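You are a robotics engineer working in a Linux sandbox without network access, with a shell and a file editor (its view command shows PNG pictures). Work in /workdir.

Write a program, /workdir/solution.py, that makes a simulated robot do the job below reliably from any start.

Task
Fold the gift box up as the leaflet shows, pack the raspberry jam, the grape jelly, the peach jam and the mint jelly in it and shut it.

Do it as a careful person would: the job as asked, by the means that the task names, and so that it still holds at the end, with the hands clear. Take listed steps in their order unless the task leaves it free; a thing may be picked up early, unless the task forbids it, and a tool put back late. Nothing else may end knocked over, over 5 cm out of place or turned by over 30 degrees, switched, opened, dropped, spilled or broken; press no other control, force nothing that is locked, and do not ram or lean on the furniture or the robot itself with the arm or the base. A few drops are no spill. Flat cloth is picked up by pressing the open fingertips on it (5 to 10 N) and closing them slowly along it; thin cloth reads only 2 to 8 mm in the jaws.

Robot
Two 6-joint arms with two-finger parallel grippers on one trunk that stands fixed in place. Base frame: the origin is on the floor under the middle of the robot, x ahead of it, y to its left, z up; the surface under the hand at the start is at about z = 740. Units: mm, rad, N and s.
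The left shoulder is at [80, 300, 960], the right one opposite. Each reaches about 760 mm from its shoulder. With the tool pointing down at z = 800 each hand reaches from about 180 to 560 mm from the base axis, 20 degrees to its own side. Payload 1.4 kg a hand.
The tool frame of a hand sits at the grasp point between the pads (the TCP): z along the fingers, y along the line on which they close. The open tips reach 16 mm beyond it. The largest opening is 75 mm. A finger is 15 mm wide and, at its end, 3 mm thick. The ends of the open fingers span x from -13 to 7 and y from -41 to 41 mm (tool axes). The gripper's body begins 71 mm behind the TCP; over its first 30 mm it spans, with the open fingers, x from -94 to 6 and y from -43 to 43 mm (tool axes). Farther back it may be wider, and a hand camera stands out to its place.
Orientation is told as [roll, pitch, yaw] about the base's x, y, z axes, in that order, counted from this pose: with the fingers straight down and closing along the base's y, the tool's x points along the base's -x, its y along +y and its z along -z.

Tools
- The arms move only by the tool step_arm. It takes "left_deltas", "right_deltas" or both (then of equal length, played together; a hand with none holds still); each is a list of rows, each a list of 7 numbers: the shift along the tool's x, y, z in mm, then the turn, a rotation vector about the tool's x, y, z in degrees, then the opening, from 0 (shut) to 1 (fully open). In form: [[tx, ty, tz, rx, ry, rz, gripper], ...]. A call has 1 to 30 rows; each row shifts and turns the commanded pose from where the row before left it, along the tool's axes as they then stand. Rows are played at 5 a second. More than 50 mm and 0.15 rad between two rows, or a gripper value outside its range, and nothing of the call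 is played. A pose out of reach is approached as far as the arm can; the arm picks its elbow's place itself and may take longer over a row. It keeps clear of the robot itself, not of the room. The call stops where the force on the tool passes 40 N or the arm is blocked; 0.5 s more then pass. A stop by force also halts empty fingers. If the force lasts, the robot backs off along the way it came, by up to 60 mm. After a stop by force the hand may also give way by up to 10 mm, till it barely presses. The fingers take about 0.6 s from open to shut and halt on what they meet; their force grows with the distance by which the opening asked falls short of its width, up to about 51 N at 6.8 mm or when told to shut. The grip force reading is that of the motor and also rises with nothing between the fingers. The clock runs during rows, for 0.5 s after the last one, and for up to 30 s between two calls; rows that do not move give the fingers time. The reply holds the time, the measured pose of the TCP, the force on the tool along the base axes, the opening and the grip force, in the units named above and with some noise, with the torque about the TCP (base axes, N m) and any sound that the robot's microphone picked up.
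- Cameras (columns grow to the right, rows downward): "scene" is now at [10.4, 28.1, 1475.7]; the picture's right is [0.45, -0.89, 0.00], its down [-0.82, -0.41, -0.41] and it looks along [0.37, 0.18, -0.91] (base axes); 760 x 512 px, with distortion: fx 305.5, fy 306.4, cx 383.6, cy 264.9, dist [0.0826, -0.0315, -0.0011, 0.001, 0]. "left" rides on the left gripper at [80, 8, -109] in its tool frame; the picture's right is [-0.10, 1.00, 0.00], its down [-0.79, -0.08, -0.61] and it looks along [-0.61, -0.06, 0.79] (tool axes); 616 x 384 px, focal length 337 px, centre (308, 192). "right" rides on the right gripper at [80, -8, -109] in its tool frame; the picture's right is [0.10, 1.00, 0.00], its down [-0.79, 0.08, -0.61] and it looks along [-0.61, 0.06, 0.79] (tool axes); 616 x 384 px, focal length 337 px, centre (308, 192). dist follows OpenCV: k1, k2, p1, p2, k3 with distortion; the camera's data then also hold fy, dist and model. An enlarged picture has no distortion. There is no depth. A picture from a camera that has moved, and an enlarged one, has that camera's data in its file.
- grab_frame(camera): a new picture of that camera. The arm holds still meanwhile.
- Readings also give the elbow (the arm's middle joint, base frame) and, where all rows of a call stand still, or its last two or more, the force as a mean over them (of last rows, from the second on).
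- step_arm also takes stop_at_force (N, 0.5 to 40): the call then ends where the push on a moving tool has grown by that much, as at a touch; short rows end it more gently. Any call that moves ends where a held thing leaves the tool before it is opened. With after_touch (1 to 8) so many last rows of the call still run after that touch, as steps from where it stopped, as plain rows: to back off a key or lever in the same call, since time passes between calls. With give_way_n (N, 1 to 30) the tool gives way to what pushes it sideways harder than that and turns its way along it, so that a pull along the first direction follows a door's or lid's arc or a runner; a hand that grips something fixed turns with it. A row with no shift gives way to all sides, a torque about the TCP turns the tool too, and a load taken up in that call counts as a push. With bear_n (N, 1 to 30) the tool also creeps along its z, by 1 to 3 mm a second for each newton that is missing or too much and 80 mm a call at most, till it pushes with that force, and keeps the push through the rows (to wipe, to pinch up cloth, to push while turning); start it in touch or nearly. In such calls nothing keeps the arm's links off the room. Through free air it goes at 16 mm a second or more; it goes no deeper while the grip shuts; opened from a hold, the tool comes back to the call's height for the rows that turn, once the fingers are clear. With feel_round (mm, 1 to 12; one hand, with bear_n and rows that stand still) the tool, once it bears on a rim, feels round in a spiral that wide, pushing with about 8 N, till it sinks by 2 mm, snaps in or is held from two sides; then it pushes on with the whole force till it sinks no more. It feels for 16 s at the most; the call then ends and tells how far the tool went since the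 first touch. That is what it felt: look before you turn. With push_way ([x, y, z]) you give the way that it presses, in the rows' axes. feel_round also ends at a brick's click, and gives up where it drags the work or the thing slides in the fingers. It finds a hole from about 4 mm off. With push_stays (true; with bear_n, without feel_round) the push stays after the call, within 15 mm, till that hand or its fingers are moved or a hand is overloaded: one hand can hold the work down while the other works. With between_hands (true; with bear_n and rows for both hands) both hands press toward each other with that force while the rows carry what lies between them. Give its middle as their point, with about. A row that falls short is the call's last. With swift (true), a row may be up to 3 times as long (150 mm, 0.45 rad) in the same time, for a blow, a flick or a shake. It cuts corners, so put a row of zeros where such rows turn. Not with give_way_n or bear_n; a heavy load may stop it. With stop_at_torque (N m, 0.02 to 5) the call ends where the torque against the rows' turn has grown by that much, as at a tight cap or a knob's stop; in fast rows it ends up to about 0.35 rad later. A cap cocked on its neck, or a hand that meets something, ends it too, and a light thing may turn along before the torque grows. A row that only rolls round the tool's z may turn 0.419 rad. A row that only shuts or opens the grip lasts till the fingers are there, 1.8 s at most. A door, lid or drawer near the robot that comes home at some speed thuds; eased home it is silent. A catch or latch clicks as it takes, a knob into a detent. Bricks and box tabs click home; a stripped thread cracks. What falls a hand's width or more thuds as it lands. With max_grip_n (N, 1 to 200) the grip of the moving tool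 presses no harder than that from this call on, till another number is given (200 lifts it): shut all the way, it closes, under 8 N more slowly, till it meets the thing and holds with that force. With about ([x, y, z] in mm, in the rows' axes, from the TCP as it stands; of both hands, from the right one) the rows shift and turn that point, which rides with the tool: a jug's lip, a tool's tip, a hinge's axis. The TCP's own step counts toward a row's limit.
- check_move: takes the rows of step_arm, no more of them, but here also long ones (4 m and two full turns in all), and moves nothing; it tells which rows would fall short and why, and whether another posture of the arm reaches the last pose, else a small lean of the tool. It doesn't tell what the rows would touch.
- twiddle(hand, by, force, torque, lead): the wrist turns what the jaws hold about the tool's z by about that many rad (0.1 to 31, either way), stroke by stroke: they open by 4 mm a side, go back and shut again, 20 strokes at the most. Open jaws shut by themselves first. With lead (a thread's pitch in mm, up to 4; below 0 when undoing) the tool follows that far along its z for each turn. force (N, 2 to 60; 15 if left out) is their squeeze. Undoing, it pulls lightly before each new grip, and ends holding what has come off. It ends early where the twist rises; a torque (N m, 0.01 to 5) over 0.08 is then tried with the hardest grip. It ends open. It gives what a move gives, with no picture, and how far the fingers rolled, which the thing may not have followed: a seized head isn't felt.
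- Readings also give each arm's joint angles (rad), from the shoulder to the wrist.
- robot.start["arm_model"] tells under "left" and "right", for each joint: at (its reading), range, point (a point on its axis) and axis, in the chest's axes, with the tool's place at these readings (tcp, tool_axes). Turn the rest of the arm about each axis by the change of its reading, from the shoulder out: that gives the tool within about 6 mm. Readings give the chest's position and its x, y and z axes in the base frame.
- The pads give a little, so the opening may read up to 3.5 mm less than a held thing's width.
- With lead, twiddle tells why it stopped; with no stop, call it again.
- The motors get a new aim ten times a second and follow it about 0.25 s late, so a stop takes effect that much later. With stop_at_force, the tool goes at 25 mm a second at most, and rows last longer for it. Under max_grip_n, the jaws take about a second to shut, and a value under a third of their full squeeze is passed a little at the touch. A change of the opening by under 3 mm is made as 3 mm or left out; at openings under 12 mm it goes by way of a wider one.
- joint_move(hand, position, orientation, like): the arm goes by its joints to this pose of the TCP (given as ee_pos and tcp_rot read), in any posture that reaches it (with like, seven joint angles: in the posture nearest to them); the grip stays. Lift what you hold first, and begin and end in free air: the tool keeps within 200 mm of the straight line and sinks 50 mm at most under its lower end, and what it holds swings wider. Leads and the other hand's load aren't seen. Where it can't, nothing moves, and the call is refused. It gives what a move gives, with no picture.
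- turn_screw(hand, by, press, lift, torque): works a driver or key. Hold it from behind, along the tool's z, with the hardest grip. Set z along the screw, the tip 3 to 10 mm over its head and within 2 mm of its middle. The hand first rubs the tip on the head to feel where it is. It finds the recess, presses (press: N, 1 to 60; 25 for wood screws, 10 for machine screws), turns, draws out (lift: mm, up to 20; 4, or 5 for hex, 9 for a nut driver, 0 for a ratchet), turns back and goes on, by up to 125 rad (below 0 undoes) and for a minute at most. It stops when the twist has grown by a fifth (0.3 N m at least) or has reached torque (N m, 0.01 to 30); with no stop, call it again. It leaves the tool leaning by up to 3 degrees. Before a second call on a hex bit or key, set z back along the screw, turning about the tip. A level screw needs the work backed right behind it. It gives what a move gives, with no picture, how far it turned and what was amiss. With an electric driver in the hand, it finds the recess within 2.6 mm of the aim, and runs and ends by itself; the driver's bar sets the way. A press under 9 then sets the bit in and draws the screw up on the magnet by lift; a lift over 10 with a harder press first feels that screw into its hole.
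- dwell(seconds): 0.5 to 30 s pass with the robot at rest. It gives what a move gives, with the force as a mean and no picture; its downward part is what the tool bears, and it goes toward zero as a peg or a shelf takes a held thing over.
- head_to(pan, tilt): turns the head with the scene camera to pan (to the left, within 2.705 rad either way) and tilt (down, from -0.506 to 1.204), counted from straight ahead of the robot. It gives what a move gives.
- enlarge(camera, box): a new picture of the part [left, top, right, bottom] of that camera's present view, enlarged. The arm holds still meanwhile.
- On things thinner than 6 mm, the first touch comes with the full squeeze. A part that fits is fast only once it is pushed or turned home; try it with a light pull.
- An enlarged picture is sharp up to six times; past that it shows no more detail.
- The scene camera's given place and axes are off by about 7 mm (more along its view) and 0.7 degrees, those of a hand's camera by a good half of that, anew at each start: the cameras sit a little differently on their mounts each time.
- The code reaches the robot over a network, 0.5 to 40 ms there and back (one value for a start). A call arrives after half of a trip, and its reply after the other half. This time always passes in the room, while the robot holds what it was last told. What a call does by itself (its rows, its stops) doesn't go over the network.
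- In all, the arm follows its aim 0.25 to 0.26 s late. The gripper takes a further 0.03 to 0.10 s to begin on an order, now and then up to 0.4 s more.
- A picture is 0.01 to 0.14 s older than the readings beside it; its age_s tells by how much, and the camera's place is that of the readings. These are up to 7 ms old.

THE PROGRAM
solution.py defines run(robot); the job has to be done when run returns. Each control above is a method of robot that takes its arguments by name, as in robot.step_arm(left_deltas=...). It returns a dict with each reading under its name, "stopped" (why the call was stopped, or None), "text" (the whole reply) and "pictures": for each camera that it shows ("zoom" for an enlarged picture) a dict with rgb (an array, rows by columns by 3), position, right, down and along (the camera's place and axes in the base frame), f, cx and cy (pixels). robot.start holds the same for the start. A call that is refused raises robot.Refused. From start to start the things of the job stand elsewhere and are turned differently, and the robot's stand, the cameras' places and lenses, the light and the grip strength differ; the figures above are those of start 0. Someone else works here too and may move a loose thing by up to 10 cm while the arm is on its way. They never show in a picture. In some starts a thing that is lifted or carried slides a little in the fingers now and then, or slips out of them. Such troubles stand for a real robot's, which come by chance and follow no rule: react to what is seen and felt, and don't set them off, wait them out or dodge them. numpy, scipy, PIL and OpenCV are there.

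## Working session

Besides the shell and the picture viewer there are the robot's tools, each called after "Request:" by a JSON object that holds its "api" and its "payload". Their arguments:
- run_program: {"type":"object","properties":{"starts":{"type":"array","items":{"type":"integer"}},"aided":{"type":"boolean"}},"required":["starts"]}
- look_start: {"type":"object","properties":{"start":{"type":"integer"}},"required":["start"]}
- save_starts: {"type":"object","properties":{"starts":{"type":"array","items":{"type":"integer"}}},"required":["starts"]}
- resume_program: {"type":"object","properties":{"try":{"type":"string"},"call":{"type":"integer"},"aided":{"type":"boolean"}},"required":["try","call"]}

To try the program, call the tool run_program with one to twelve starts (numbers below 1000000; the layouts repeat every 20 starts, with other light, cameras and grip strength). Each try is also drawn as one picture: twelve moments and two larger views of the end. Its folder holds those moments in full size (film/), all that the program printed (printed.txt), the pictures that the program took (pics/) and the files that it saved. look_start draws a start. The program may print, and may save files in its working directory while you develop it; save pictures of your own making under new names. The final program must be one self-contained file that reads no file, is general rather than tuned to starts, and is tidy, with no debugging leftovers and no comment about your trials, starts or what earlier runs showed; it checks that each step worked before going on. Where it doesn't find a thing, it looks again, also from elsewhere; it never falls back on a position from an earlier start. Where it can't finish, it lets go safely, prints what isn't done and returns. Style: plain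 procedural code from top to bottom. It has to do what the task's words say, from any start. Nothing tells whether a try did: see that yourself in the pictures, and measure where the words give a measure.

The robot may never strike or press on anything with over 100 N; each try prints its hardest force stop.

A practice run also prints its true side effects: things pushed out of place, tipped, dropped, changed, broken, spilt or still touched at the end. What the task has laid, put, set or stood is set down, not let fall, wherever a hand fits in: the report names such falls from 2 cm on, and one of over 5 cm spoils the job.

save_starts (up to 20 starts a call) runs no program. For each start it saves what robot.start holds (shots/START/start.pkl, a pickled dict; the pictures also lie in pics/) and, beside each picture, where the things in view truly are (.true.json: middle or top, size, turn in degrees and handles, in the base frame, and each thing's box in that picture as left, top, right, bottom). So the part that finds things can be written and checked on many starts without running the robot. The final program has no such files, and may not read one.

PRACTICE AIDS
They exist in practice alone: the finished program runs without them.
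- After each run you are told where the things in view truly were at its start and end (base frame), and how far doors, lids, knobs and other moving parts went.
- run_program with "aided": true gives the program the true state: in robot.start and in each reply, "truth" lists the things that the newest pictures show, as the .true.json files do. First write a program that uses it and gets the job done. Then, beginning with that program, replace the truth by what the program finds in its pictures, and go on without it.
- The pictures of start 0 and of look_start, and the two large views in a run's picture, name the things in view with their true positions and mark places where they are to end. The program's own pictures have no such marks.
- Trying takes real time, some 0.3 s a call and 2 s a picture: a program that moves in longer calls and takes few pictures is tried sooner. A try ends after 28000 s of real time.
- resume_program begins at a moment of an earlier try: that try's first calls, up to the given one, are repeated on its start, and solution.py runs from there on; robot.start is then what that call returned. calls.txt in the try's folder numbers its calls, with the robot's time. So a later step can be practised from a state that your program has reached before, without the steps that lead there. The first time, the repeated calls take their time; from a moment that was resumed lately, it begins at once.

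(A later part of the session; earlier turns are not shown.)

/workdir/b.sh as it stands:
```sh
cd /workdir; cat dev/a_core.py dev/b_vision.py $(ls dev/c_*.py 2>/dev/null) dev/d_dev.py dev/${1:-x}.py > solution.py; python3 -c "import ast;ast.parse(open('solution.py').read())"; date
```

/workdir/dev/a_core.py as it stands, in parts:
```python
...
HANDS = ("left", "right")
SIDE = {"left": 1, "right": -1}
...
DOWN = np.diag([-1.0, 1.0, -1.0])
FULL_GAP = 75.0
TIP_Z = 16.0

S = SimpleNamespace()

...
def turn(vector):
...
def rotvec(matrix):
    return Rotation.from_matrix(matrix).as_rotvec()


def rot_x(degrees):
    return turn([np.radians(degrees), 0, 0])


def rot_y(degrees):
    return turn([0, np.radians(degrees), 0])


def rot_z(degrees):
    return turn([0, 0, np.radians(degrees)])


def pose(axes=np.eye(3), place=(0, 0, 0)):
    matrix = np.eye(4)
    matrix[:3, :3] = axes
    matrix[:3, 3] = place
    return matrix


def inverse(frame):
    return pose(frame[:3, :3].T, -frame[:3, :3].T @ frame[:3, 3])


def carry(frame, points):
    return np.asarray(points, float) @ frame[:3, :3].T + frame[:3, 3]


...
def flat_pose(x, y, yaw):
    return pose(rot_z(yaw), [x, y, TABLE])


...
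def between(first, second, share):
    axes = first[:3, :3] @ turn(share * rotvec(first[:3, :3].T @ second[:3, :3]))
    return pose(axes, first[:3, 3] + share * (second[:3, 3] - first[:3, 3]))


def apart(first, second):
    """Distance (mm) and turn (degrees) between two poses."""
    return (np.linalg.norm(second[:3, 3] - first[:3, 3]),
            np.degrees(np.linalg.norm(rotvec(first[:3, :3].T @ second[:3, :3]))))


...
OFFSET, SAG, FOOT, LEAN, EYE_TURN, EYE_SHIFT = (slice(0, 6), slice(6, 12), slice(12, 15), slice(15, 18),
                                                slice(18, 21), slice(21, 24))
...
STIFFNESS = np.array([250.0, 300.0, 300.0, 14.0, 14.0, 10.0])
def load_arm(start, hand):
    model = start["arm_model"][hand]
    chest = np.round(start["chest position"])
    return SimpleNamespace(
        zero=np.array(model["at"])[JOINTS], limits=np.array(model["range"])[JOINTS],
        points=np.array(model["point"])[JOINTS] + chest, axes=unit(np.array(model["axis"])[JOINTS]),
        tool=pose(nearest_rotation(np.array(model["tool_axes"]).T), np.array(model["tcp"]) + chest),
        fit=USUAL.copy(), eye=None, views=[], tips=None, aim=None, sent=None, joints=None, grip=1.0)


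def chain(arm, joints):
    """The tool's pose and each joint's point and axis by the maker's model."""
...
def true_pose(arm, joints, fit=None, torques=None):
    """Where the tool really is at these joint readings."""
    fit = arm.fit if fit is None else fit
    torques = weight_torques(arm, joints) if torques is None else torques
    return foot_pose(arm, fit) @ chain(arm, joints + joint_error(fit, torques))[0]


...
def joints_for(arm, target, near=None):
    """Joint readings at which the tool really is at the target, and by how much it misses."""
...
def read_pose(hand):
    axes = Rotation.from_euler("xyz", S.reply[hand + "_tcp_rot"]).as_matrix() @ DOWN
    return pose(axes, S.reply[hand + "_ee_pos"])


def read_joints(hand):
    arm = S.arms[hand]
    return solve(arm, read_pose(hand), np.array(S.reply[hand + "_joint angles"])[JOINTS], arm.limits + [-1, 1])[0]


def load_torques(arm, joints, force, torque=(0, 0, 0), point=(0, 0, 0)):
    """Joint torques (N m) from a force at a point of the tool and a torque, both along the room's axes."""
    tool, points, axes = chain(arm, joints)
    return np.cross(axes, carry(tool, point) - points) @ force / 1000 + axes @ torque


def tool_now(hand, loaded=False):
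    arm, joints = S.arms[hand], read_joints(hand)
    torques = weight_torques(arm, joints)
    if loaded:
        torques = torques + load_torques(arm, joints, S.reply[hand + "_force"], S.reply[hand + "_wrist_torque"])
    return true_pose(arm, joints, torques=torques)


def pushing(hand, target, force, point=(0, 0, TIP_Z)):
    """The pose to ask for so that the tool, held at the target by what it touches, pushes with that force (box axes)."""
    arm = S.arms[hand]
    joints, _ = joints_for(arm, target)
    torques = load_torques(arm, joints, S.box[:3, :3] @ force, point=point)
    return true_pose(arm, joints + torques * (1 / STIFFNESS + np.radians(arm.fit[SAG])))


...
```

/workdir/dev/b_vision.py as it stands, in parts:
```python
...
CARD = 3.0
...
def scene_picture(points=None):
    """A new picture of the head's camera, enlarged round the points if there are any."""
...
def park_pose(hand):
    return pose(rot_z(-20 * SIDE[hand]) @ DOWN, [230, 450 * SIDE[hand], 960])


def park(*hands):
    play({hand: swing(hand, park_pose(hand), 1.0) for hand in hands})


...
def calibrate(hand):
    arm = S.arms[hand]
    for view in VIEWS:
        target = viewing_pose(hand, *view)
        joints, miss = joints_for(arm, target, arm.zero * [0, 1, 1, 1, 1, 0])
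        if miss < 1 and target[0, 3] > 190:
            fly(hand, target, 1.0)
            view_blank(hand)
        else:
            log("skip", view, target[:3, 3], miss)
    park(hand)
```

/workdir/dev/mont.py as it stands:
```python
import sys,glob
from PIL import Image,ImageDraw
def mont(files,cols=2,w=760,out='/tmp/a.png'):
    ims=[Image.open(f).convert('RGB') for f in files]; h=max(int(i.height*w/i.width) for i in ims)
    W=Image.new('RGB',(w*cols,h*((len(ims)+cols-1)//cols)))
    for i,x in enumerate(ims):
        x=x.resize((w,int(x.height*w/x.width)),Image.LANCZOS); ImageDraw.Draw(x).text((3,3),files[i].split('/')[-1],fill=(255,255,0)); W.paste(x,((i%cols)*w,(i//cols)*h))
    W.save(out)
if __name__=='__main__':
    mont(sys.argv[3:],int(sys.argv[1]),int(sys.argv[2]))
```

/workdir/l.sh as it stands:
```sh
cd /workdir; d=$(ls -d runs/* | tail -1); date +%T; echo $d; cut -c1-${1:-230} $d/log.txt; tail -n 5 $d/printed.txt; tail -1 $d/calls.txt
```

```bash
cd /workdir && grep -l "def run" runs/00[3-9]*/solution.py | head -0; for d in runs/003_start2 runs/005_start2 runs/007_start2; do echo $d $(ls $d/pics | grep png | tr '\n' ' ' | cut -c1-300); done; cat dev/x_hand.py | head -30
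```

```text
runs/003_start2 000_left.png 000_right.png 000_scene.png 015_zoom.png 018_zoom.png 020_zoom.png 021_right.png
runs/005_start2 000_left.png 000_right.png 000_scene.png 002_right.png 004_right.png 005_zoom.png 007_scene.png 009_zoom.png 012_zoom.png 014_zoom.png 017_zoom.png
runs/007_start2 000_left.png 000_right.png 000_scene.png 025_zoom.png 034_zoom.png 035_left.png 038_zoom.png
def run(robot):
    r=robot.start; K={h:Kin(r,h) for h in HANDS}
    cmd={h:read_pose(r,h) for h in HANDS}
    def rows(h,T,g,n):
        T0=cmd[h]; out=[]; w=logm(T0[:3,:3].T@T[:3,:3])/n
        for i in range(n):
            Ri=T0[:3,:3]@rv(w*i)
            out.append(list(Ri.T@(T[:3,3]-T0[:3,3])/n)+list(np.degrees(w))+[g])
        cmd[h]=T
        return [[float(x) for x in o] for o in out]
    def go(h,T,g=1):
        n=int(max(5,np.linalg.norm(T[:3,3]-cmd[h][:3,3])/35+1,np.linalg.norm(logm(T[:3,:3]@cmd[h][:3,:3].T))/0.13+1))
        return robot.step_arm(**{h+'_deltas':rows(h,T,g,n)})
    data=[]
    for g in(1,0):
        m=go('right',T_(DOWN,[400,-200,900]),g); data.append((m,robot.grab_frame(camera='right')))
    data.append((m,robot.enlarge(camera='right',box=[230,110,390,210])))
    robot.head_to(pan=-0.3,tilt=0.8); sc=robot.grab_frame(camera='scene')['pictures']['scene']
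    p=np.array([560,-170,980.]); d=unit(p-sc['position']); z=unit(np.cross(d,np.cross([0,0,1],d))); 
    R=np.array([-d,np.cross(z,-d),z]).T
    print(np.linalg.det(R))
    for RR in (R@Rz(180)@Rz(180),R@Rz(90),R@Rz(-90)):
        print(K['right'].ik(T_(RR,p)))
    for RR,g in((R@Rz(90),1),(R@Rz(90),0),(R@Rz(180),1),(R@Rz(180),0)):
        m=go('right',T_(RR,p),g); print(read_q(m,'right'),read_pose(m,'right')[:3,3])
        u,v=project(sc,p-z*70)[0]
        data.append((m,robot.enlarge(camera='scene',box=[int(u-110),int(v-75),int(u+110),int(v+75)])))
    pickle.dump((robot.start,data),open('hand.pkl','wb'))
```

```bash
cd /workdir && python3 dev/mont.py 2 700 runs/005_start2/pics/0{09,12,14,17}_zoom.png
```

```text
(no output)
```

View /tmp/a.png

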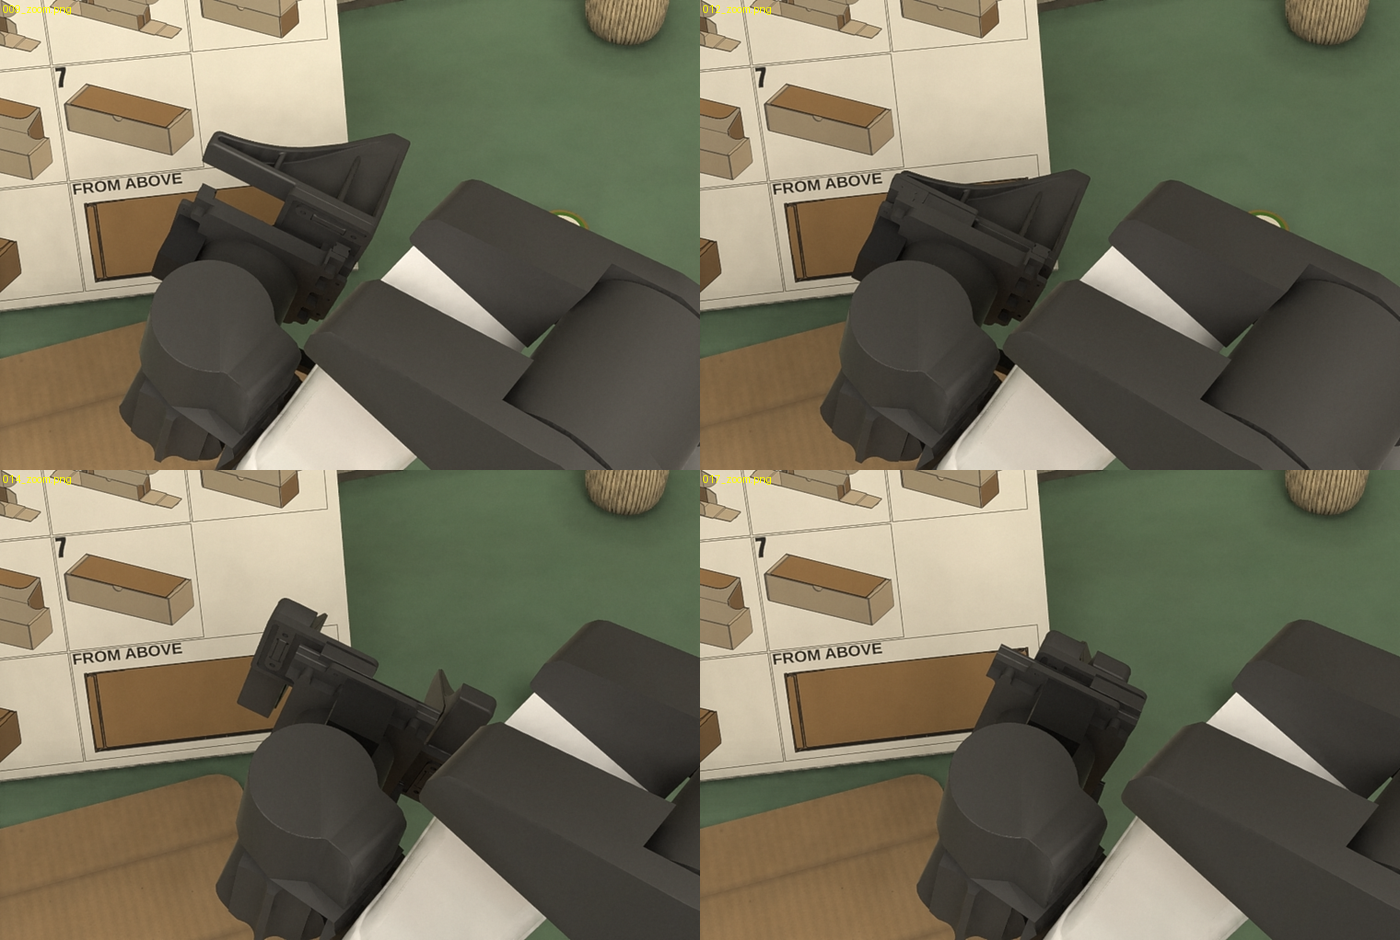

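```bash
cd /workdir && cp -r dev dev_old && python3 - <<'EOF'
s=open('dev/a_core.py').read()
a=s.index('def pushing('); 
new='''def strain(hand, target, force, point=TIP):
    """How far to overshoot each joint so that the tool, held at the target by what it touches, pushes with that force."""
    arm = S.arms[hand]
    torques = load_torques(arm, joints_for(arm, target)[0], S.box[:3, :3] @ force, point=point)
    return torques * (1 / STIFFNESS + np.radians(arm.fit[SAG]))


def trail(hand):
    """How far each joint stays behind what it was told."""
    arm = S.arms[hand]
    return arm.joints + arm.bias - read_joints(hand)


def gap_now(hand):
    return S.reply[hand + "_finger_gap"]


def felt(hand):
    """The force on the tool along the box's axes."""
    return S.box[:3, :3].T @ S.reply[hand + "_force"]


def where(hand, point=TIP):
    """Where a point of the tool is, in the box's frame."""
    return carry(inverse(S.box) @ tool_now(hand, True), point)


def take_stock(hand):
    """Start the commands afresh from where the hand stands."""
    arm = S.arms[hand]
    arm.joints, arm.bias, arm.sent, arm.aim = read_joints(hand), np.zeros(6), read_pose(hand), tool_now(hand)


# ---------------------------------------------------------------- motion

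def play(paths, **options):
    """Play paths {hand: [(pose, gap, bias), ...]}, one entry a row. Returns why it stopped, or None."""
    length = max(len(path) for path in paths.values())
    for first in range(0, length, 30):
        rows = {}
        for hand, path in paths.items():
            arm = S.arms[hand]
            rows[hand + "_deltas"] = []
            for index in range(first, min(first + 30, length)):
                arm.aim, arm.gap, arm.bias = path[min(index, len(path) - 1)]
                arm.joints, miss = joints_for(arm, arm.aim)
                asked = np.clip(arm.joints + arm.bias, arm.limits[:, 0] + 0.01, arm.limits[:, 1] - 0.01)
                if miss > 2 or np.abs(asked - arm.joints - arm.bias).max() > 0.01:
                    log("MISS", hand, index, miss, arm.joints, asked - arm.joints - arm.bias)
                step = inverse(arm.sent) @ chain(arm, asked)[0]
                shift, spin = step[:3, 3], rotvec(step[:3, :3])
                share = min(1, 49.5 / (np.linalg.norm(shift) + 1e-9), 0.149 / (np.linalg.norm(spin) + 1e-9))
                arm.sent = arm.sent @ pose(turn(share * spin), share * shift)
                row = [*(share * shift), *np.degrees(share * spin), np.clip(arm.gap / FULL_GAP, 0, 1)]
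                rows[hand + "_deltas"].append([round(float(value), 4) for value in row])
        S.reply = S.robot.step_arm(**rows, **options)
        S.heard += S.reply["text"]
        if S.reply["stopped"]:
            for hand in paths:
                take_stock(hand)
            return S.reply["stopped"]
    return None


def to(frame=None, gap=None, push=None, point=TIP, bias=None, pace=None):
    """A station of a path: a pose, a finger gap, and a push (box axes, at a point of the tool) or a joint bias."""
    return SimpleNamespace(frame=frame, gap=gap, push=push, point=point, bias=bias, pace=pace)


def line(hand, stations, pace=25.0, spin=7.0):
    """Rows along straight lines through stations or bare poses."""
    arm = S.arms[hand]
    here, gap, bias, rows = arm.aim, arm.gap, arm.bias, []
    for station in stations:
        station = to(station) if isinstance(station, np.ndarray) else station
        there = here if station.frame is None else station.frame
        new_gap = gap if station.gap is None else station.gap
        new_bias = np.zeros(6) if station.bias is None else station.bias
        if station.push is not None:
            new_bias = new_bias + strain(hand, there, station.push, station.point)
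        distance, angle = apart(here, there)
        count = int(np.ceil(max(distance / (station.pace or pace), angle / spin, abs(new_gap - gap) / 25,
                                np.abs(new_bias - bias).max() / 0.05, 1)))
        for share in np.arange(1, count + 1) / count:
            rows.append((between(here, there, share), gap + share * (new_gap - gap), bias + share * (new_bias - bias)))
        here, gap, bias = there, new_gap, new_bias
    return rows


def swing(hand, target, gap=None):
    """Rows that take the hand through free air, turning as its joints allow and never sinking on the way."""
    arm = S.arms[hand]
    gap = arm.gap if gap is None else gap
    end, _ = joints_for(arm, target, arm.zero * [0, 1, 1, 1, 1, 0])
    fine = []
    for share in np.linspace(0, 1, 13):
        frame = true_pose(arm, arm.joints + share * (end - arm.joints))
        fine.append((pose(frame[:3, :3], arm.aim[:3, 3] + share * (target[:3, 3] - arm.aim[:3, 3]))))
    lengths = np.r_[0, np.cumsum([max(np.divide(apart(a, b), (42, 7.5))) for a, b in zip(fine, fine[1:])])]
    marks = np.interp(np.linspace(0, lengths[-1], int(lengths[-1]) + 2)[1:], lengths + np.arange(13) * 1e-9, np.arange(13))
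    frames = [between(fine[min(int(m), 11)], fine[min(int(m), 11) + 1], m - min(int(m), 11)) for m in marks]
    return [(frame, gap, np.zeros(6)) for frame in frames[:-1] + [target]]


def go(hand, *stations, pace=25.0, **options):
    return play({hand: line(hand, stations, pace)}, **options)


def fly(targets, gap=None):
    """Take hands through free air to their targets {hand: pose}."""
    play({hand: swing(hand, target, gap) for hand, target in targets.items()})
    for hand in targets:
        if apart(S.arms[hand].sent, read_pose(hand))[0] > 4:
            take_stock(hand)
            go(hand, targets[hand])


def begin(robot):
    S.robot, S.reply, S.heard = robot, robot.start, ""
    S.arms = {hand: load_arm(robot.start, hand) for hand in HANDS}
    for hand in HANDS:
        take_stock(hand)
'''
s=s[:a]+new
s=s.replace("TIP_Z = 16.0\n","TIP_Z = 16.0\nTIP = (0.0, 0.0, TIP_Z)\n").replace("joints=None, grip=1.0)","joints=None, bias=None, gap=FULL_GAP)")
open('dev/a_core.py','w').write(s)
v=open('dev/b_vision.py').read()
v=v.replace("    play({hand: swing(hand, park_pose(hand), 1.0) for hand in hands})","    fly({hand: park_pose(hand) for hand in hands}, FULL_GAP)").replace("fly(hand, target, 1.0)","fly({hand: target}, FULL_GAP)")
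open('dev/b_vision.py','w').write(v)
EOF
cat > dev/c_0box.py <<'EOF'


# ---------------------------------------------------------------- the box

def mirrored(half):
    return half + [(x, -y) for x, y in half[::-1]]


def make_panels():
    """Each panel's parent, a point and the axis of its crease, and its outline on the flat blank."""
    notch = [(-95.8, 0.1), (-96.6, 4), (-98.8, 7.4), (-102.2, 9.7), (-106.2, 10.5)]
    corner = [(185.8, 108), (224, 108), (234, 105.5), (241, 99), (244.5, 90), (245, 84)]
    panels = {
        "floor": (None, (0, 0), (1, 0), mirrored([(-41.5, 123.3), (41.5, 123.3)])),
        "front": ("floor", (-41.5, 0), (0, 1), mirrored(notch + [(-106.2, 120), (-41.5, 120)])),
        "back": ("floor", (41.5, 0), (0, -1), mirrored([(41.5, 120), (106.2, 120)])),
        "lid": ("back", (106.2, 0), (0, -1), mirrored([(106.2, 112), (185.8, 112)])),
        "tuck": ("lid", (185.8, 0), (0, -1), mirrored(corner))}
    ear = [(45, 120), (45, 154), (48.8, 157.5), (88.8, 157.5), (104, 132.5), (104.5, 120)]
    wing = [(109, 112), (109, 121.3), (112.5, 131), (120, 143.5), (131, 156), (142.5, 168.5), (160.5, 168.5), (180, 113.3),
            (180, 112)]
    inner = [(39.5, 195.1), (36.3, 258.3), (9, 258.3), (8, 261.3)]
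    for hand, side in SIDE.items():
        for name, parent, crease, outline in (
                ("front ear", "front", 120, [(-x, y) for x, y in ear]),
                ("back ear", "back", 120, ear),
                ("wing", "lid", 112, wing),
                ("outer", "floor", 123.3, [(-43.3, 123.3), (-43.3, 188.3), (43.3, 188.3), (43.3, 123.3)]),
                ("top", hand + " outer", 188.3, [(-39.5, 188.3), (-39.5, 195.1), (39.5, 195.1), (39.5, 188.3)]),
                ("inner", hand + " top", 195.1, inner + [(-x, y) for x, y in inner[::-1]])):
            panels[hand + " " + name] = (parent, (0, side * crease), (side, 0), [(x, side * y) for x, y in outline])
    return {name: SimpleNamespace(parent=parent, point=np.r_[point, CARD / 2], axis=np.r_[axis, 0.0],
                                  outline=np.array(outline, float))
            for name, (parent, point, axis, outline) in panels.items()}


PANELS = make_panels()


def panel_frames(angles):
    """For each panel, the pose that takes its points from the flat blank to the box folded by these angles."""
    frames = {None: np.eye(4)}
    for name, panel in PANELS.items():
        axes = turn(panel.axis * np.radians(angles.get(name, 0)))
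        frames[name] = frames[panel.parent] @ pose(axes, panel.point - axes @ panel.point)
    return frames


def tool_axes(yaw=0, lean_y=0, lean_x=0):
    """Fingers down, turned by yaw, then leant so that the tips point toward the box's +y and +x by these angles."""
    return rot_x(lean_y) @ rot_y(-lean_x) @ rot_z(yaw) @ DOWN


def at(axes, place, point=TIP):
    """The pose with these axes that puts a point of the tool at a place, all in the box's frame."""
    return S.box @ pose(axes, np.asarray(place, float) - axes @ np.asarray(point, float))
EOF
cat > dev/d_dev.py <<'EOF'


import pickle, time, os
np.set_printoptions(precision=1, suppress=True, linewidth=200)
def log(*a):
    s = "%6.1f " % S.reply["t"] + " ".join(("%.1f" % x if isinstance(x, float) else str(x)) for x in a)
    with open("log.txt", "a") as f: f.write(s + "\n")
class Counted:
    def __init__(s, robot, n=0): s._r = robot; s.n = n; s.start = robot.start; s.Refused = robot.Refused
    def __getattr__(s, k):
        f = getattr(s._r, k)
        def g(*a, **kw):
            s.n += 1; return f(*a, **kw)
        return g
def save_state(name):
    d = {k: v for k, v in vars(S).items() if k not in ("robot",)}; d["calls"] = S.robot.n
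    pickle.dump(d, open(name + ".pkl", "wb"))
    log("SAVED", name, "call", S.robot.n)
def load_state(robot, path):
    vars(S).update(pickle.load(open("/workdir/runs/" + path + ".pkl", "rb"))); S.robot = Counted(robot, S.calls)
def reuse(robot, path):
    """take an earlier calibration of the same start"""
    begin(Counted(robot)); old = pickle.load(open("/workdir/runs/" + path + ".pkl", "rb"))
    for k in ("box", "scene_error", "wide"): setattr(S, k, old[k])
    for h in HANDS:
        for k in ("fit", "eye"): setattr(S.arms[h], k, getattr(old["arms"][h], k))
        take_stock(h)
    S.robot.head_to(pan=0.0, tilt=1.12); S.angles = {}
def short(n):
    n = n.replace("gift box ", "").replace("wall top", "top").replace(" wall", "").replace("lid wing", "wing").replace(" flap", "")
    return n
def abbr(n): return "".join(w[0].upper() for w in n.split()) if " " in n else n
def truth_angles(): return {short(x["name"]): x["now"] for x in S.reply.get("truth", []) if "now" in x}
def tr(tag=""):
    b = [x for x in S.reply.get("truth", []) if x["name"] == "gift box"]
    log(tag, "TRUTH", (b[0]["centre"], b[0]["yaw"], b[0]["tilt"]) if b else "", ang())
def ang(*names):
    return " ".join("%s=%.0f" % (abbr(k), v) for k, v in sorted(truth_angles().items()) if k in names or not names and abs(v) > 1.4)
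def heard():
    s = [l for l in S.heard.replace("t: ", "\nt: ").split("\n") if not l.startswith(("t:", "left_", "right_", "chest", "head", "left joints", "right joints", "stops so"))]
    S.heard = ""
    return " | ".join(x[:150] for x in s if x.strip())
def st(h, tag="", point=TIP):
    B = inverse(S.box); now = where(h, point); aim = carry(B @ S.arms[h].aim, point)
    log(tag, h[0], "at", now, "err", aim - now, "F", felt(h), "gap", gap_now(h), ang(), S.reply["stopped"] or "", heard())
def snap(tag="", r=(170, 260), c=(40, 0)):
    scene_picture(carry(S.box, [[c[0] + x, c[1] + y, 30] for x in (-r[0], r[0]) for y in (-r[1], r[1])])); tr(tag)
def cs(a): return np.cos(np.radians(a)), np.sin(np.radians(a))
def sync(tag=""):
    """box pose and angles from the truth"""
    snap(tag); t = {x["name"]: x for x in S.reply["truth"]}; S.angles.update(truth_angles())
    if "gift box" not in t: return log("no box in truth")
    b = t["gift box"]
    yaws = [b["yaw"] + 90 if b["yaw"] < 0 else b["yaw"] - 90]
    for n in ("gift box front wall", "gift box back wall"):
        if n in t: yaws.append(np.degrees(np.arctan(-t[n]["axis"][0] / t[n]["axis"][1])))
    S.box = flat_pose(b["centre"][0], b["centre"][1], np.mean(yaws))
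EOF
cat > dev/off.py <<'EOF'
import pickle, sys, glob, numpy as np
for f in ['/workdir/dev/a_core.py','/workdir/dev/b_vision.py']+sorted(glob.glob('/workdir/dev/c_*.py'))+['/workdir/dev/d_dev.py']: exec(open(f).read())
from PIL import Image, ImageDraw
class Fake: Refused=Exception
def offline(start=2, box=(350,0,0)):
    r=Fake(); r.start=pickle.load(open('/workdir/shots/%d/start.pkl'%start,'rb')); begin(r); S.box=flat_pose(*box); S.angles={}
def log(*a): print(*a)
def reach(h,T):
    arm=S.arms[h]; q,m=joints_for(arm,T,arm.zero*[0,1,1,1,1,0]); q,m=joints_for(arm,T,q); return q,m
def _box(x0,x1,y0,y1,z0,z1,d=5):
    g=np.stack(np.meshgrid(*[np.linspace(a,b,max(2,int(abs(b-a)/d)+1)) for a,b in((x0,x1),(y0,y1),(z0,z1))],indexing='ij'),-1)
    m=np.zeros(g.shape[:3],bool); m[[0,-1]]=m[:,[0,-1]]=m[:,:,[0,-1]]=True; return g[m]
def _finger():
    P=[]
    for z in np.arange(16,-63,-2.0):
        x0=np.interp(-z,[-16,5,32,52,62],[-6,-21,-47,-90,-90]); t=np.interp(-z,[-16,10,52,62],[2.8,6,21,21])
        for x in np.linspace(x0,6,max(3,int((6-x0)/3))): P+= [(x,0,z),(x,t,z)]
    return np.array(P)
FING=_finger()
def hand_parts(h,gap):
    cyl=np.array([(-44+29*np.cos(a),29*np.sin(a),z) for a in np.arange(0,6.28,.2) for z in np.arange(-83,-141,-6)])
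    return {'f+':FING+[0,gap/2,0],'f-':FING*[1,-1,1]-[0,gap/2,0],'body':np.vstack([_box(-94,6,-43,43,-83,-62),cyl,_box(-80,-8,-36,36,-205,-140,8)]),
            'cam':np.vstack([_box(66,94,8*SIDE[h]-14,8*SIDE[h]+14,-134,-106),_box(-15,70,-5+4*SIDE[h],5+4*SIDE[h],-132,-120)])}
def panel_dist(name,frame,pts):
    p=carry(inverse(frame),pts); o=PANELS[name].outline; a=o; b=np.roll(o,-1,0); d=b-a
    w=p[:,None,:2]-a; t=np.clip((w*d).sum(2)/(d*d).sum(1),0,1); e=np.linalg.norm(w-t[...,None]*d,axis=2).min(1)
    cross=((a[:,1]>p[:,1:2])!=(b[:,1]>p[:,1:2]))&(p[:,:1]<a[:,0]+(p[:,1:2]-a[:,1])*d[:,0]/np.where(d[:,1]==0,1e-9,d[:,1]))
    e=np.where(cross.sum(1)%2==1,-e,e); z=np.abs(p[:,2]-1.5)-1.5
    return np.where((e<0)&(z<0),np.maximum(e,z),np.hypot(np.maximum(e,0),np.maximum(z,0)))
def clear(h,T,gap,angles,lim=8,tag='',base=np.eye(4),other=None):
    F=panel_frames(angles); B=inverse(S.box)@T; out=[]
    for k,P in hand_parts(h,gap).items():
        p=carry(B,P)
        if p[:,2].min()<lim: out.append('%s/table %.0f'%(k,p[:,2].min()))
        for n in PANELS:
            d=panel_dist(n,base@F[n],p)
            if d.min()<lim: out.append('%s/%s %.0f%s'%(k,abbr(n),d.min(),'' if k[0]!='f' else '@z%.0f'%P[d.argmin(),2]))
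    if other is not None:
        o=np.vstack([carry(other[1],P) for P in hand_parts(other[0],other[2]).values()]); m=np.vstack([carry(T,P) for P in hand_parts(h,gap).values()])
        out.append('hands %.0f wrists %.0f'%(cKDTree(o).query(m)[0].min(),np.linalg.norm(carry(T,[-44,0,-170])-carry(other[1],[-44,0,-170]))))
    q,m=reach(h,T); arm=S.arms[h]; mar=np.minimum(q-arm.limits[:,0],arm.limits[:,1]-q); w=chain(arm,q)[1][3]
    print(tag,h[0],('MISS %.0f '%m if m>1 else '')+'j%d %.2f'%(mar.argmin(),mar.min()),'w',w.round(0),'|',', '.join(out))
def draw(items,angles,out='/tmp/a.png',sc=1.5):
    """items: [(hand,T,gap)]; three views"""
    F=panel_frames(angles); W=Image.new('RGB',(1500,900),'white'); D=ImageDraw.Draw(W)
    views=[lambda p:(450-p[...,1]*sc,330-p[...,2]*sc),lambda p:(1180+p[...,0]*sc,330-p[...,2]*sc),lambda p:(450-p[...,1]*sc,700-p[...,0]*sc)]
    for v in views:
        for i,(h,T,g) in enumerate(items):
            for P in hand_parts(h,g).values():
                u,w=v(carry(inverse(S.box)@T,P)); D.point(list(zip(u,w)),fill=['blue','red','green','purple'][i%4])
        for n,p in PANELS.items():
            u,w=v(carry(F[n],np.c_[p.outline,np.full(len(p.outline),1.5)])); D.polygon(list(zip(u,w)),outline='brown')
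    W.save(out)
EOF
cat > /tmp/t.py <<'EOF'
exec(open('/workdir/dev/off.py').read())
import json
for s in range(20):
    d=json.load(open('shots/%d/pics/000_scene.true.json'%s)); d=d[[k for k in d if isinstance(d[k],list)][0]] if isinstance(d,dict) else d
    b=[x for x in d if x['name']=='gift box'][0]
    print(s,np.array(b['centre'][:2]),b['yaw']+90,' '.join('%s(%.0f,%.0f)'%(x['name'][0],*x['centre'][:2]) for x in d if 'jam' in x['name'] or 'jelly' in x['name']))
offline(); print(S.arms['left'].limits.T)
EOF
python3 /tmp/t.py
```

```text
0 [417. 128.] -13.0 r(622,278) g(541,326) p(578,-81) m(484,-122)
1 [386.  -7.] 9.0 r(233,171) g(494,248) p(329,-286) m(290,-199)
2 [384.  -2.] 2.0 r(479,220) g(597,288) p(460,-335) m(593,-352)
3 [373. -78.] -20.0 r(591,128) g(482,219) p(539,-353) m(360,-374)
4 [347. -50.] -12.0 r(652,272) g(526,228) p(519,-267) m(439,-284)
5 [297. -25.] -8.0 r(268,458) g(505,234) p(289,-346) m(463,-201)
6 [290.  -7.] 17.0 r(471,367) g(318,366) p(308,-328) m(514,-288)
7 [282.  65.] -12.0 r(348,387) g(305,500) p(377,-333) m(436,-209)
8 [343. -62.] 14.0 r(305,279) g(441,187) p(539,-402) m(440,-463)
9 [389.  67.] 16.0 r(259,283) g(449,300) p(538,-291) m(446,-301)
10 [286.   0.] 4.0 r(462,243) g(546,226) p(538,-306) m(379,-373)
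11 [297. -20.] -8.0 r(389,228) g(523,241) p(276,-370) m(447,-240)
12 [359. 212.] 7.0 r(262,463) g(626,254) p(593,-242) m(486,-149)
13 [396.  92.] -25.0 r(596,317) g(375,348) p(558,-246) m(532,-163)
14 [249.   4.] 0.0 r(377,286) g(468,369) p(262,-307) m(375,-251)
15 [329.  17.] 18.0 g(340,365) p(577,-140) m(504,-181)
16 [453. 206.] -25.0 r(615,406) g(531,527) p(518,-124) m(434,-214)
17 [283.  57.] -21.0 r(447,472) g(342,517) p(295,-252) m(529,-60)
18 [300. 162.] -1.0 r(387,352) g(511,353) p(490,-99) m(365,-235)
19 [449. -59.] 3.0 r(428,333) g(556,234) p(596,-252) m(626,-343)
[[-2.6 -1.5  0.  -1.5  0.  -2.1]
 [ 3.   2.1  3.1  1.5  3.1  2.1]]
```

```bash
cd /workdir && cat > dev/c_3fold.py <<'EOF'


# ---------------------------------------------------------------- folding

def other(hand):
    return HANDS[hand == "left"]


def both(stations, pace=25.0, spin=7.0, **options):
    """Move both hands at once through stations(hand)."""
    return play({hand: line(hand, stations(hand), pace, spin) for hand in HANDS}, **options)


def raised(frame, height):
    return pose(place=[0, 0, height]) @ frame


def pad_end(finger, gap, x=0.0):
    """The end of the pad of the finger on the tool's +y (1) or -y (-1) side."""
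    return np.array([x, finger * gap / 2, TIP_Z])


def round_crease(name, angle, reach, off, y):
    """A point so far from the front or back wall's crease and so far off its outer face, with the wall at that angle."""
    way = np.sign(PANELS[name].point[0])
    return carry(panel_frames({name: angle})[name], [way * (41.5 + reach), y, -off])


def follow(hand, stations, most=14.0, pace=12.0):
    """Push through stations, asking at each for as much more as the hand trails. Tells whether it got to the last."""
    for station in stations:
        station.bias = trail(hand)
        stopped = go(hand, station, pace=pace)
        st(hand, " f", station.point)
        if stopped or np.linalg.norm(felt(hand)) > most:
            return False
    return True


def press_down(hand, frame, force, gap=FULL_GAP, point=TIP):
    """From above, set the fingertips on the card and press it to the table."""
    go(hand, to(raised(frame, 7), gap), to(raised(frame, -2), pace=4))
    go(hand, to(frame, push=[0, 0, -force], point=point))


def lift_off(hand, height=90):
    here = tool_now(hand, True)
    go(hand, here, to(raised(here, 15), pace=10), raised(here, height))


def drag_blank(goal):
    grips = {hand: at(tool_axes(-25 * SIDE[hand]), (20, 150 * SIDE[hand], CARD)) for hand in HANDS}
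    fly({hand: raised(grips[hand], 50) for hand in HANDS}, 30)
    both(lambda hand: [raised(grips[hand], 7), to(raised(grips[hand], -2), pace=4), to(grips[hand], push=[0, 0, -7])])
    for hand in HANDS: st(hand, "drag")
    ends = {hand: goal @ inverse(S.box) @ grips[hand] for hand in HANDS}
    both(lambda hand: [to(ends[hand], push=[0, 0, -7])], pace=12)
    both(lambda hand: [to(ends[hand], bias=trail(hand))])
    S.box = goal
    for hand in HANDS: st(hand, "dragged")
    here = {hand: tool_now(hand, True) for hand in HANDS}
    both(lambda hand: [here[hand], to(raised(here[hand], 15), pace=8), raised(here[hand], 60)])


def astride(hand, tilt, gap, x=-35.5, z=CARD, push=None, share=1.0, asked=None):
    """A station with one fingertip on the floor just behind the front crease and the other toward the wall's edge."""
    side = SIDE[hand]
    frame = at(rot_y(tilt) @ tool_axes(-90 * side, -10 * side), (x, 108 * side, z), pad_end(side, gap, 6))
    return to(frame, gap if asked is None else asked, push, pad_end(side * share, gap, 6))


def prise_front_wall(force):
    """Both hands pinch the front wall from its edge to the floor and tilt, which lifts the edge."""
    down = [0, 0, -force]
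    both(lambda hand: [astride(hand, -2, FULL_GAP, z=40), astride(hand, -2, FULL_GAP, z=8)], max_grip_n=200)
    both(lambda hand: [astride(hand, -2, FULL_GAP, z=0)], pace=4)
    both(lambda hand: [astride(hand, -2, FULL_GAP, push=down, share=0.4)])
    both(lambda hand: [astride(hand, -2, 70, push=down, share=0.4, asked=0)], max_grip_n=12)
    held = {hand: gap_now(hand) for hand in HANDS}
    for hand in HANDS: st(hand, "grip", pad_end(SIDE[hand], held[hand], 6))
    for tilt, squeeze in ((8, 3.2), (16, 3.2), (28, 6.3), (38, 6.3)):
        for hand in HANDS: S.arms[hand].gap = held[hand] - squeeze
        both(lambda hand: [astride(hand, tilt, held[hand] - squeeze + 3, -35.5 - 0.7 * (squeeze - 3), push=[2, 0, -force],
                                   asked=held[hand] - squeeze)], 12, 4, max_grip_n=200)
        for hand in HANDS: st(hand, "tilt %d" % tilt, pad_end(SIDE[hand], gap_now(hand), 6))


def let_front_wall_go(hand):
    return [astride(hand, 38, 65, -38, push=[0, 0, -8], asked=FULL_GAP), astride(hand, 38, FULL_GAP, -36, 8)]


def hold_lid_flat(hand):
    frame = at(tool_axes(-20 * SIDE[hand], 0, 15), (90, 70 * SIDE[hand], CARD))
    fly({hand: raised(frame, 90)}, FULL_GAP)
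    press_down(hand, frame, 22)


def fold_front_wall():
    fly({hand: astride(hand, -2, FULL_GAP, z=50).frame for hand in HANDS}, FULL_GAP)
    prise_front_wall(22)
    both(lambda hand: let_front_wall_go(hand) + [astride(hand, 20, FULL_GAP, z=40)])
    prise_front_wall(18)
    hand = "right"
    go(hand, *let_front_wall_go(hand), astride(hand, 0, FULL_GAP, -38, 8), astride(hand, 0, FULL_GAP, -38, push=[0, 0, -8]))
    for gap in (55, 42, 30):
        go(hand, astride(hand, 0, gap, -38, push=[0, 0, -12]))
    st(hand, "30")
    go("left", *let_front_wall_go("left"), astride("left", 20, FULL_GAP, -30, 100))
    hold_lid_flat("left"); st("left", "hold")
    axes, point = tool_axes(90, 10), pad_end(1, 30)
    def station(angle, reach=52):
        return to(at(axes, round_crease("front", angle, reach, 0, -90), point), point=point)
    go(hand, to(at(axes, (-72, -100, 8), point)), to(at(axes, (-72, -90, 48), point)))
    follow(hand, [station(a) for a in (75, 90, 105, 118, 130, 138, 138)])
    S.robot.dwell(seconds=4)
    go(hand, *[station(a) for a in (125, 105, 85, 65)], to(at(axes, (-75, -90, 95), point)), pace=14)
    lift_off("left")
EOF
cat > dev/x.py <<'EOF'
def run(robot):
    reuse(robot, "006_start2/cal")
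    drag_blank(flat_pose(335, 0, 0)); sync("dragged")
    fold_front_wall(); park(*HANDS); sync("front"); save_state("s1")
EOF
sh b.sh
```

```text
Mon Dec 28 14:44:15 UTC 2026
```

Request:
{"api": "run_program", "payload": {"starts": [2], "aided": true}}

```text
start 2: the program ran to its end; ended at 67 s after 47 calls; force stops 0; side effects: none; picture: runs/027_start2/film.png
truly, at the start (base frame, mm): gift box middle [384.0, -2.0, 741.0], turned -88.0 degrees; raspberry jam middle [479.0, 220.0, 761.0], turned -178.0 degrees; gift box inside top [388.0, -2.0, 743.0], turned -88.0 degrees; grape jelly middle [597.0, 288.0, 761.0], turned 22.0 degrees; peach jam middle [460.0, -335.0, 761.0], turned -1.0 degrees; mint jelly middle [593.0, -352.0, 761.0], turned -43.0 degrees; gift box left outer wall middle [379.0, 154.0, 741.0], turned to -0.0 degrees (shut 90.0, open 0.0); gift box left wall top middle [378.0, 190.0, 741.0], turned to -0.0 degrees (shut 90.0, open 0.0); gift box left front ear middle [308.0, 133.0, 741.0], turned to -0.0 degrees (shut 90.0, open 0.0); gift box left inner wall middle [377.0, 224.0, 741.0], turned to -0.0 degrees (shut 90.0, open 0.0); gift box left back ear middle [452.0, 138.0, 741.0], turned to 0.0 degrees (shut 90.0, open 0.0); gift box right front ear middle [316.0, -142.0, 741.0], turned to -0.0 degrees (shut 90.0, open 0.0); gift box left lid wing middle [525.0, 137.0, 741.0], turned to 0.0 degrees (shut 90.0, open 0.0); gift box front wall middle [310.0, -4.0, 741.0], turned to -0.0 degrees (shut 90.0, open 0.0); gift box right outer wall middle [388.0, -158.0, 741.0], turned to -0.0 degrees (shut 90.0, open 0.0); gift box right wall top middle [389.0, -194.0, 741.0], turned to -0.0 degrees (shut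 90.0, open 0.0)
truly, at the end (base frame, mm): gift box middle [339.0, -4.0, 742.0], turned -89.0 degrees; raspberry jam middle [479.0, 220.0, 761.0], turned -178.0 degrees; gift box inside top [343.0, -4.0, 743.0], turned -89.0 degrees; grape jelly middle [597.0, 288.0, 761.0], turned 22.0 degrees; peach jam middle [460.0, -335.0, 761.0], turned -1.0 degrees; mint jelly middle [593.0, -352.0, 761.0], turned -43.0 degrees; gift box left inner wall middle [333.0, 223.0, 742.0], turned to -0.0 degrees (shut 90.0, open 0.0); gift box right inner wall middle [345.0, -231.0, 742.0], turned to 0.0 degrees (shut 90.0, open 0.0); gift box left wall top middle [334.0, 188.0, 742.0], turned to 0.1 degrees (shut 90.0, open 0.0); gift box right wall top middle [344.0, -196.0, 742.0], turned to 0.1 degrees (shut 90.0, open 0.0); gift box right front ear middle [295.0, -143.0, 772.0], turned to -1.1 degrees (shut 90.0, open 0.0); gift box left front ear middle [288.0, 133.0, 772.0], turned to -1.1 degrees (shut 90.0, open 0.0); gift box left outer wall middle [335.0, 152.0, 742.0], turned to 0.0 degrees (shut 90.0, open 0.0); gift box right outer wall middle [343.0, -160.0, 742.0], turned to -0.0 degrees (shut 90.0, open 0.0); gift box left back ear middle [407.0, 136.0, 742.0], turned to 0.1 degrees (shut 90.0, open 0.0); gift box right back ear middle [414.0, -140.0, 742.0], turned to 0.3 degrees (shut 90.0, open 0.0)
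truly, parts that move: gift box left outer wall turns from 90 (shut) to 0 (open) degrees: -0 at the start, -0 to 1.7 on the way, 0 at the end; gift box left wall top turns from 90 (shut) to 0 (open) degrees: -0 at the start, -0 to 0.2 on the way, 0.1 at the end; gift box left front ear turns from 90 (shut) to 0 (open) degrees: -0 at the start, -1.1 to -0 on the way, -1.1 at the end; gift box left inner wall turns from 90 (shut) to 0 (open) degrees: -0 at the start, -0 to -0 on the way, -0 at the end; gift box left back ear turns from 90 (shut) to 0 (open) degrees: 0 at the start, 0 to 0.1 on the way, 0.1 at the end; gift box right front ear turns from 90 (shut) to 0 (open) degrees: -0 at the start, -6.7 to -0 on the way, -1.1 at the end; gift box left lid wing turns from 90 (shut) to 0 (open) degrees: 0 at the start, 0 to 0.1 on the way, 0.1 at the end; gift box front wall turns from 90 (shut) to 0 (open) degrees: -0 at the start, -0 to 139.5 on the way, 80.8 at the end
```

```bash
cd /workdir && sh l.sh 150
```

```text
14:46:45
runs/027_start2
   4.6 drag l at [ 20.8 149.9   3. ] err [-0.8  0.1 -0. ] F [ 1.3 -0.5  7.7] gap 30.1   
   4.6 drag r at [  20.  -149.4    2.4] err [-0.  -0.6  0.6] F [-0.7 -0.2  6.7] gap 29.5   
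   7.1 dragged l at [ 26.7 144.    3.3] err [-6.7  6.  -0.3] F [ 5.8 -2.6 11.9] gap 30.4   
   7.1 dragged r at [  22.8 -145.8    3.2] err [-2.8 -4.2 -0.2] F [ 4.9  0.4 13.2] gap 29.7   
   8.8 dragged TRUTH ([344.0, -5.0, 742.0], -90.0, 0) 
  15.1 grip l at [-35.1 109.9   2.6] err [-0.2 -1.9  0.4] F [-0.3 -0.7 26.5] gap 70.4   
  15.1 grip r at [ -37.2 -108.1    2.6] err [1.2 0.1 0.4] F [-4.9  0.6 26. ] gap 69.1   
  16.7 tilt 8 l at [-36.9 111.2   2.9] err [ 1.1 -3.2  0.1] F [-5.9 -0.4 22.9] gap 70.0 front=10  
  16.7 tilt 8 r at [ -37.  -107.5    2.8] err [ 0.7 -0.5  0.3] F [-2.7  1.6 23. ] gap 67.5 front=10  
  17.7 tilt 16 l at [-37.3 111.4   3.2] err [ 1.1 -3.4 -0.1] F [-3.6  0.1 24.7] gap 69.1 front=19  
  17.7 tilt 16 r at [ -37.1 -109.1    2.4] err [0.7 1.1 0.8] F [-3.3  1.1 22.1] gap 67.3 front=19  
  19.0 tilt 28 l at [-41.4 112.1   4. ] err [ 1.7 -4.1 -0. ] F [-4.  -0.1 21.2] gap 62.9 front=3  
  19.0 tilt 28 r at [ -42.  -111.6    2.8] err [2.6 3.6 1.1] F [-2.5  0.9 25.5] gap 62.0 front=3  
  20.1 tilt 38 l at [-42.8 112.9   5.5] err [ 3.2 -4.9 -1. ] F [-3.2  0.8 24.4] gap 62.5 front=3  
  20.1 tilt 38 r at [ -40.7 -112.3    3.7] err [1.3 4.3 0.5] F [-2.5  0.1 22.2] gap 61.8 front=3  
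  27.5 grip l at [-38.2 108.9   2.9] err [ 1.6 -0.9  0.1] F [-2.9  0.1 23.9] gap 67.8 front=3  
  27.5 grip r at [ -36.3 -107.9    1.5] err [ 1.1 -0.1  1.6] F [-4.8  0.7 26.4] gap 70.6 front=3  
  29.2 tilt 8 l at [-38.8 109.8   3. ] err [ 3.  -1.8 -0. ] F [-5.1 -1.  22.6] gap 67.3 front=14  
  29.2 tilt 8 r at [ -35.  -106.8    2.9] err [-1.  -1.2  0.1] F [-2.2  2.1 24.4] gap 69.7 front=14  
  30.1 tilt 16 l at [-40.9 110.9   3.5] err [ 4.5 -2.9 -0.3] F [-3.  -0.3 23.7] gap 66.0 front=22  
  30.1 tilt 16 r at [ -37.  -109.3    2.5] err [0.9 1.3 0.7] F [-5.5  2.  20.3] gap 69.3 front=22  
  31.4 tilt 28 l at [-44.7 111.8   4.5] err [ 6.3 -3.8 -1.2] F [-5.6  0.2 20. ] gap 63.1 front=34  
  31.4 tilt 28 r at [ -40.5 -110.     2.9] err [1.3 2.  0.8] F [-1.7  1.9 18.8] gap 64.2 front=34  
  33.1 tilt 38 l at [-46.3 112.    5.7] err [ 7.1 -4.  -1.6] F [-4.3  0.8 18.6] gap 60.9 front=43  
  33.1 tilt 38 r at [ -42.6 -112.     4.1] err [ 3.4  4.  -0.1] F [-3.1 -0.7 18.9] gap 63.8 front=43  
  40.1 30 r at [ -57.6 -104.7    5. ] err [-0.7 -0.1 -0.2] F [-0.2 -0.5  3.5] gap 29.0 front=64 stopped in row 1 (right hand): the held thing left the
  48.6 hold l at [87.7 70.8  3.8] err [ 2.3 -0.8 -0.8] F [ 0.9  3.1 28.9] gap 74.1 front=64  left hand out of reach, approached as far as the arm can:
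  50.6  f r at [-68.9 -95.8  51.6] err [12.5  5.8 -0.2] F [-3.6 -1.3  0.4] gap 28.6 back=9 front=61 LO=2 RO=2  
  51.5  f r at [-50.6 -94.1  53.4] err [7.6 4.1 0.1] F [-5.5 -1.6  0.2] gap 28.6 back=9 front=78 LO=2 RO=2  
  52.5  f r at [-43.  -94.2  51.8] err [13.5  4.2  0.4] F [-7.  -0.1  2.5] gap 28.8 back=8 front=88 LO=2 RO=2  
  53.2  f r at [-29.3 -94.6  47.1] err [10.9  4.6  1. ] F [-7.3 -1.6  1.5] gap 28.8 back=8 front=111 LO=2 RO=2  
  53.9  f r at [ -9.8 -91.5  42.5] err [ 0.5  1.5 -0.2] F [-6.7 -1.9  2.8] gap 28.8 back=3 front=135  
  54.6  f r at [ -8.9 -90.9  37.9] err [ 5.1  0.9 -0.5] F [-7.1 -0.8  5.9] gap 28.8 front=138 RFE=-3  
  55.4  f r at [ -7.9 -90.7  37.2] err [4.1 0.7 0.2] F [-6.4 -0.5  6.4] gap 28.8 front=139 RFE=-5  
  67.3 front TRUTH ([339.0, -4.0, 742.0], -89.0, 0) 
  67.3 SAVED s1 call 47
47 67.3 s enlarge
```

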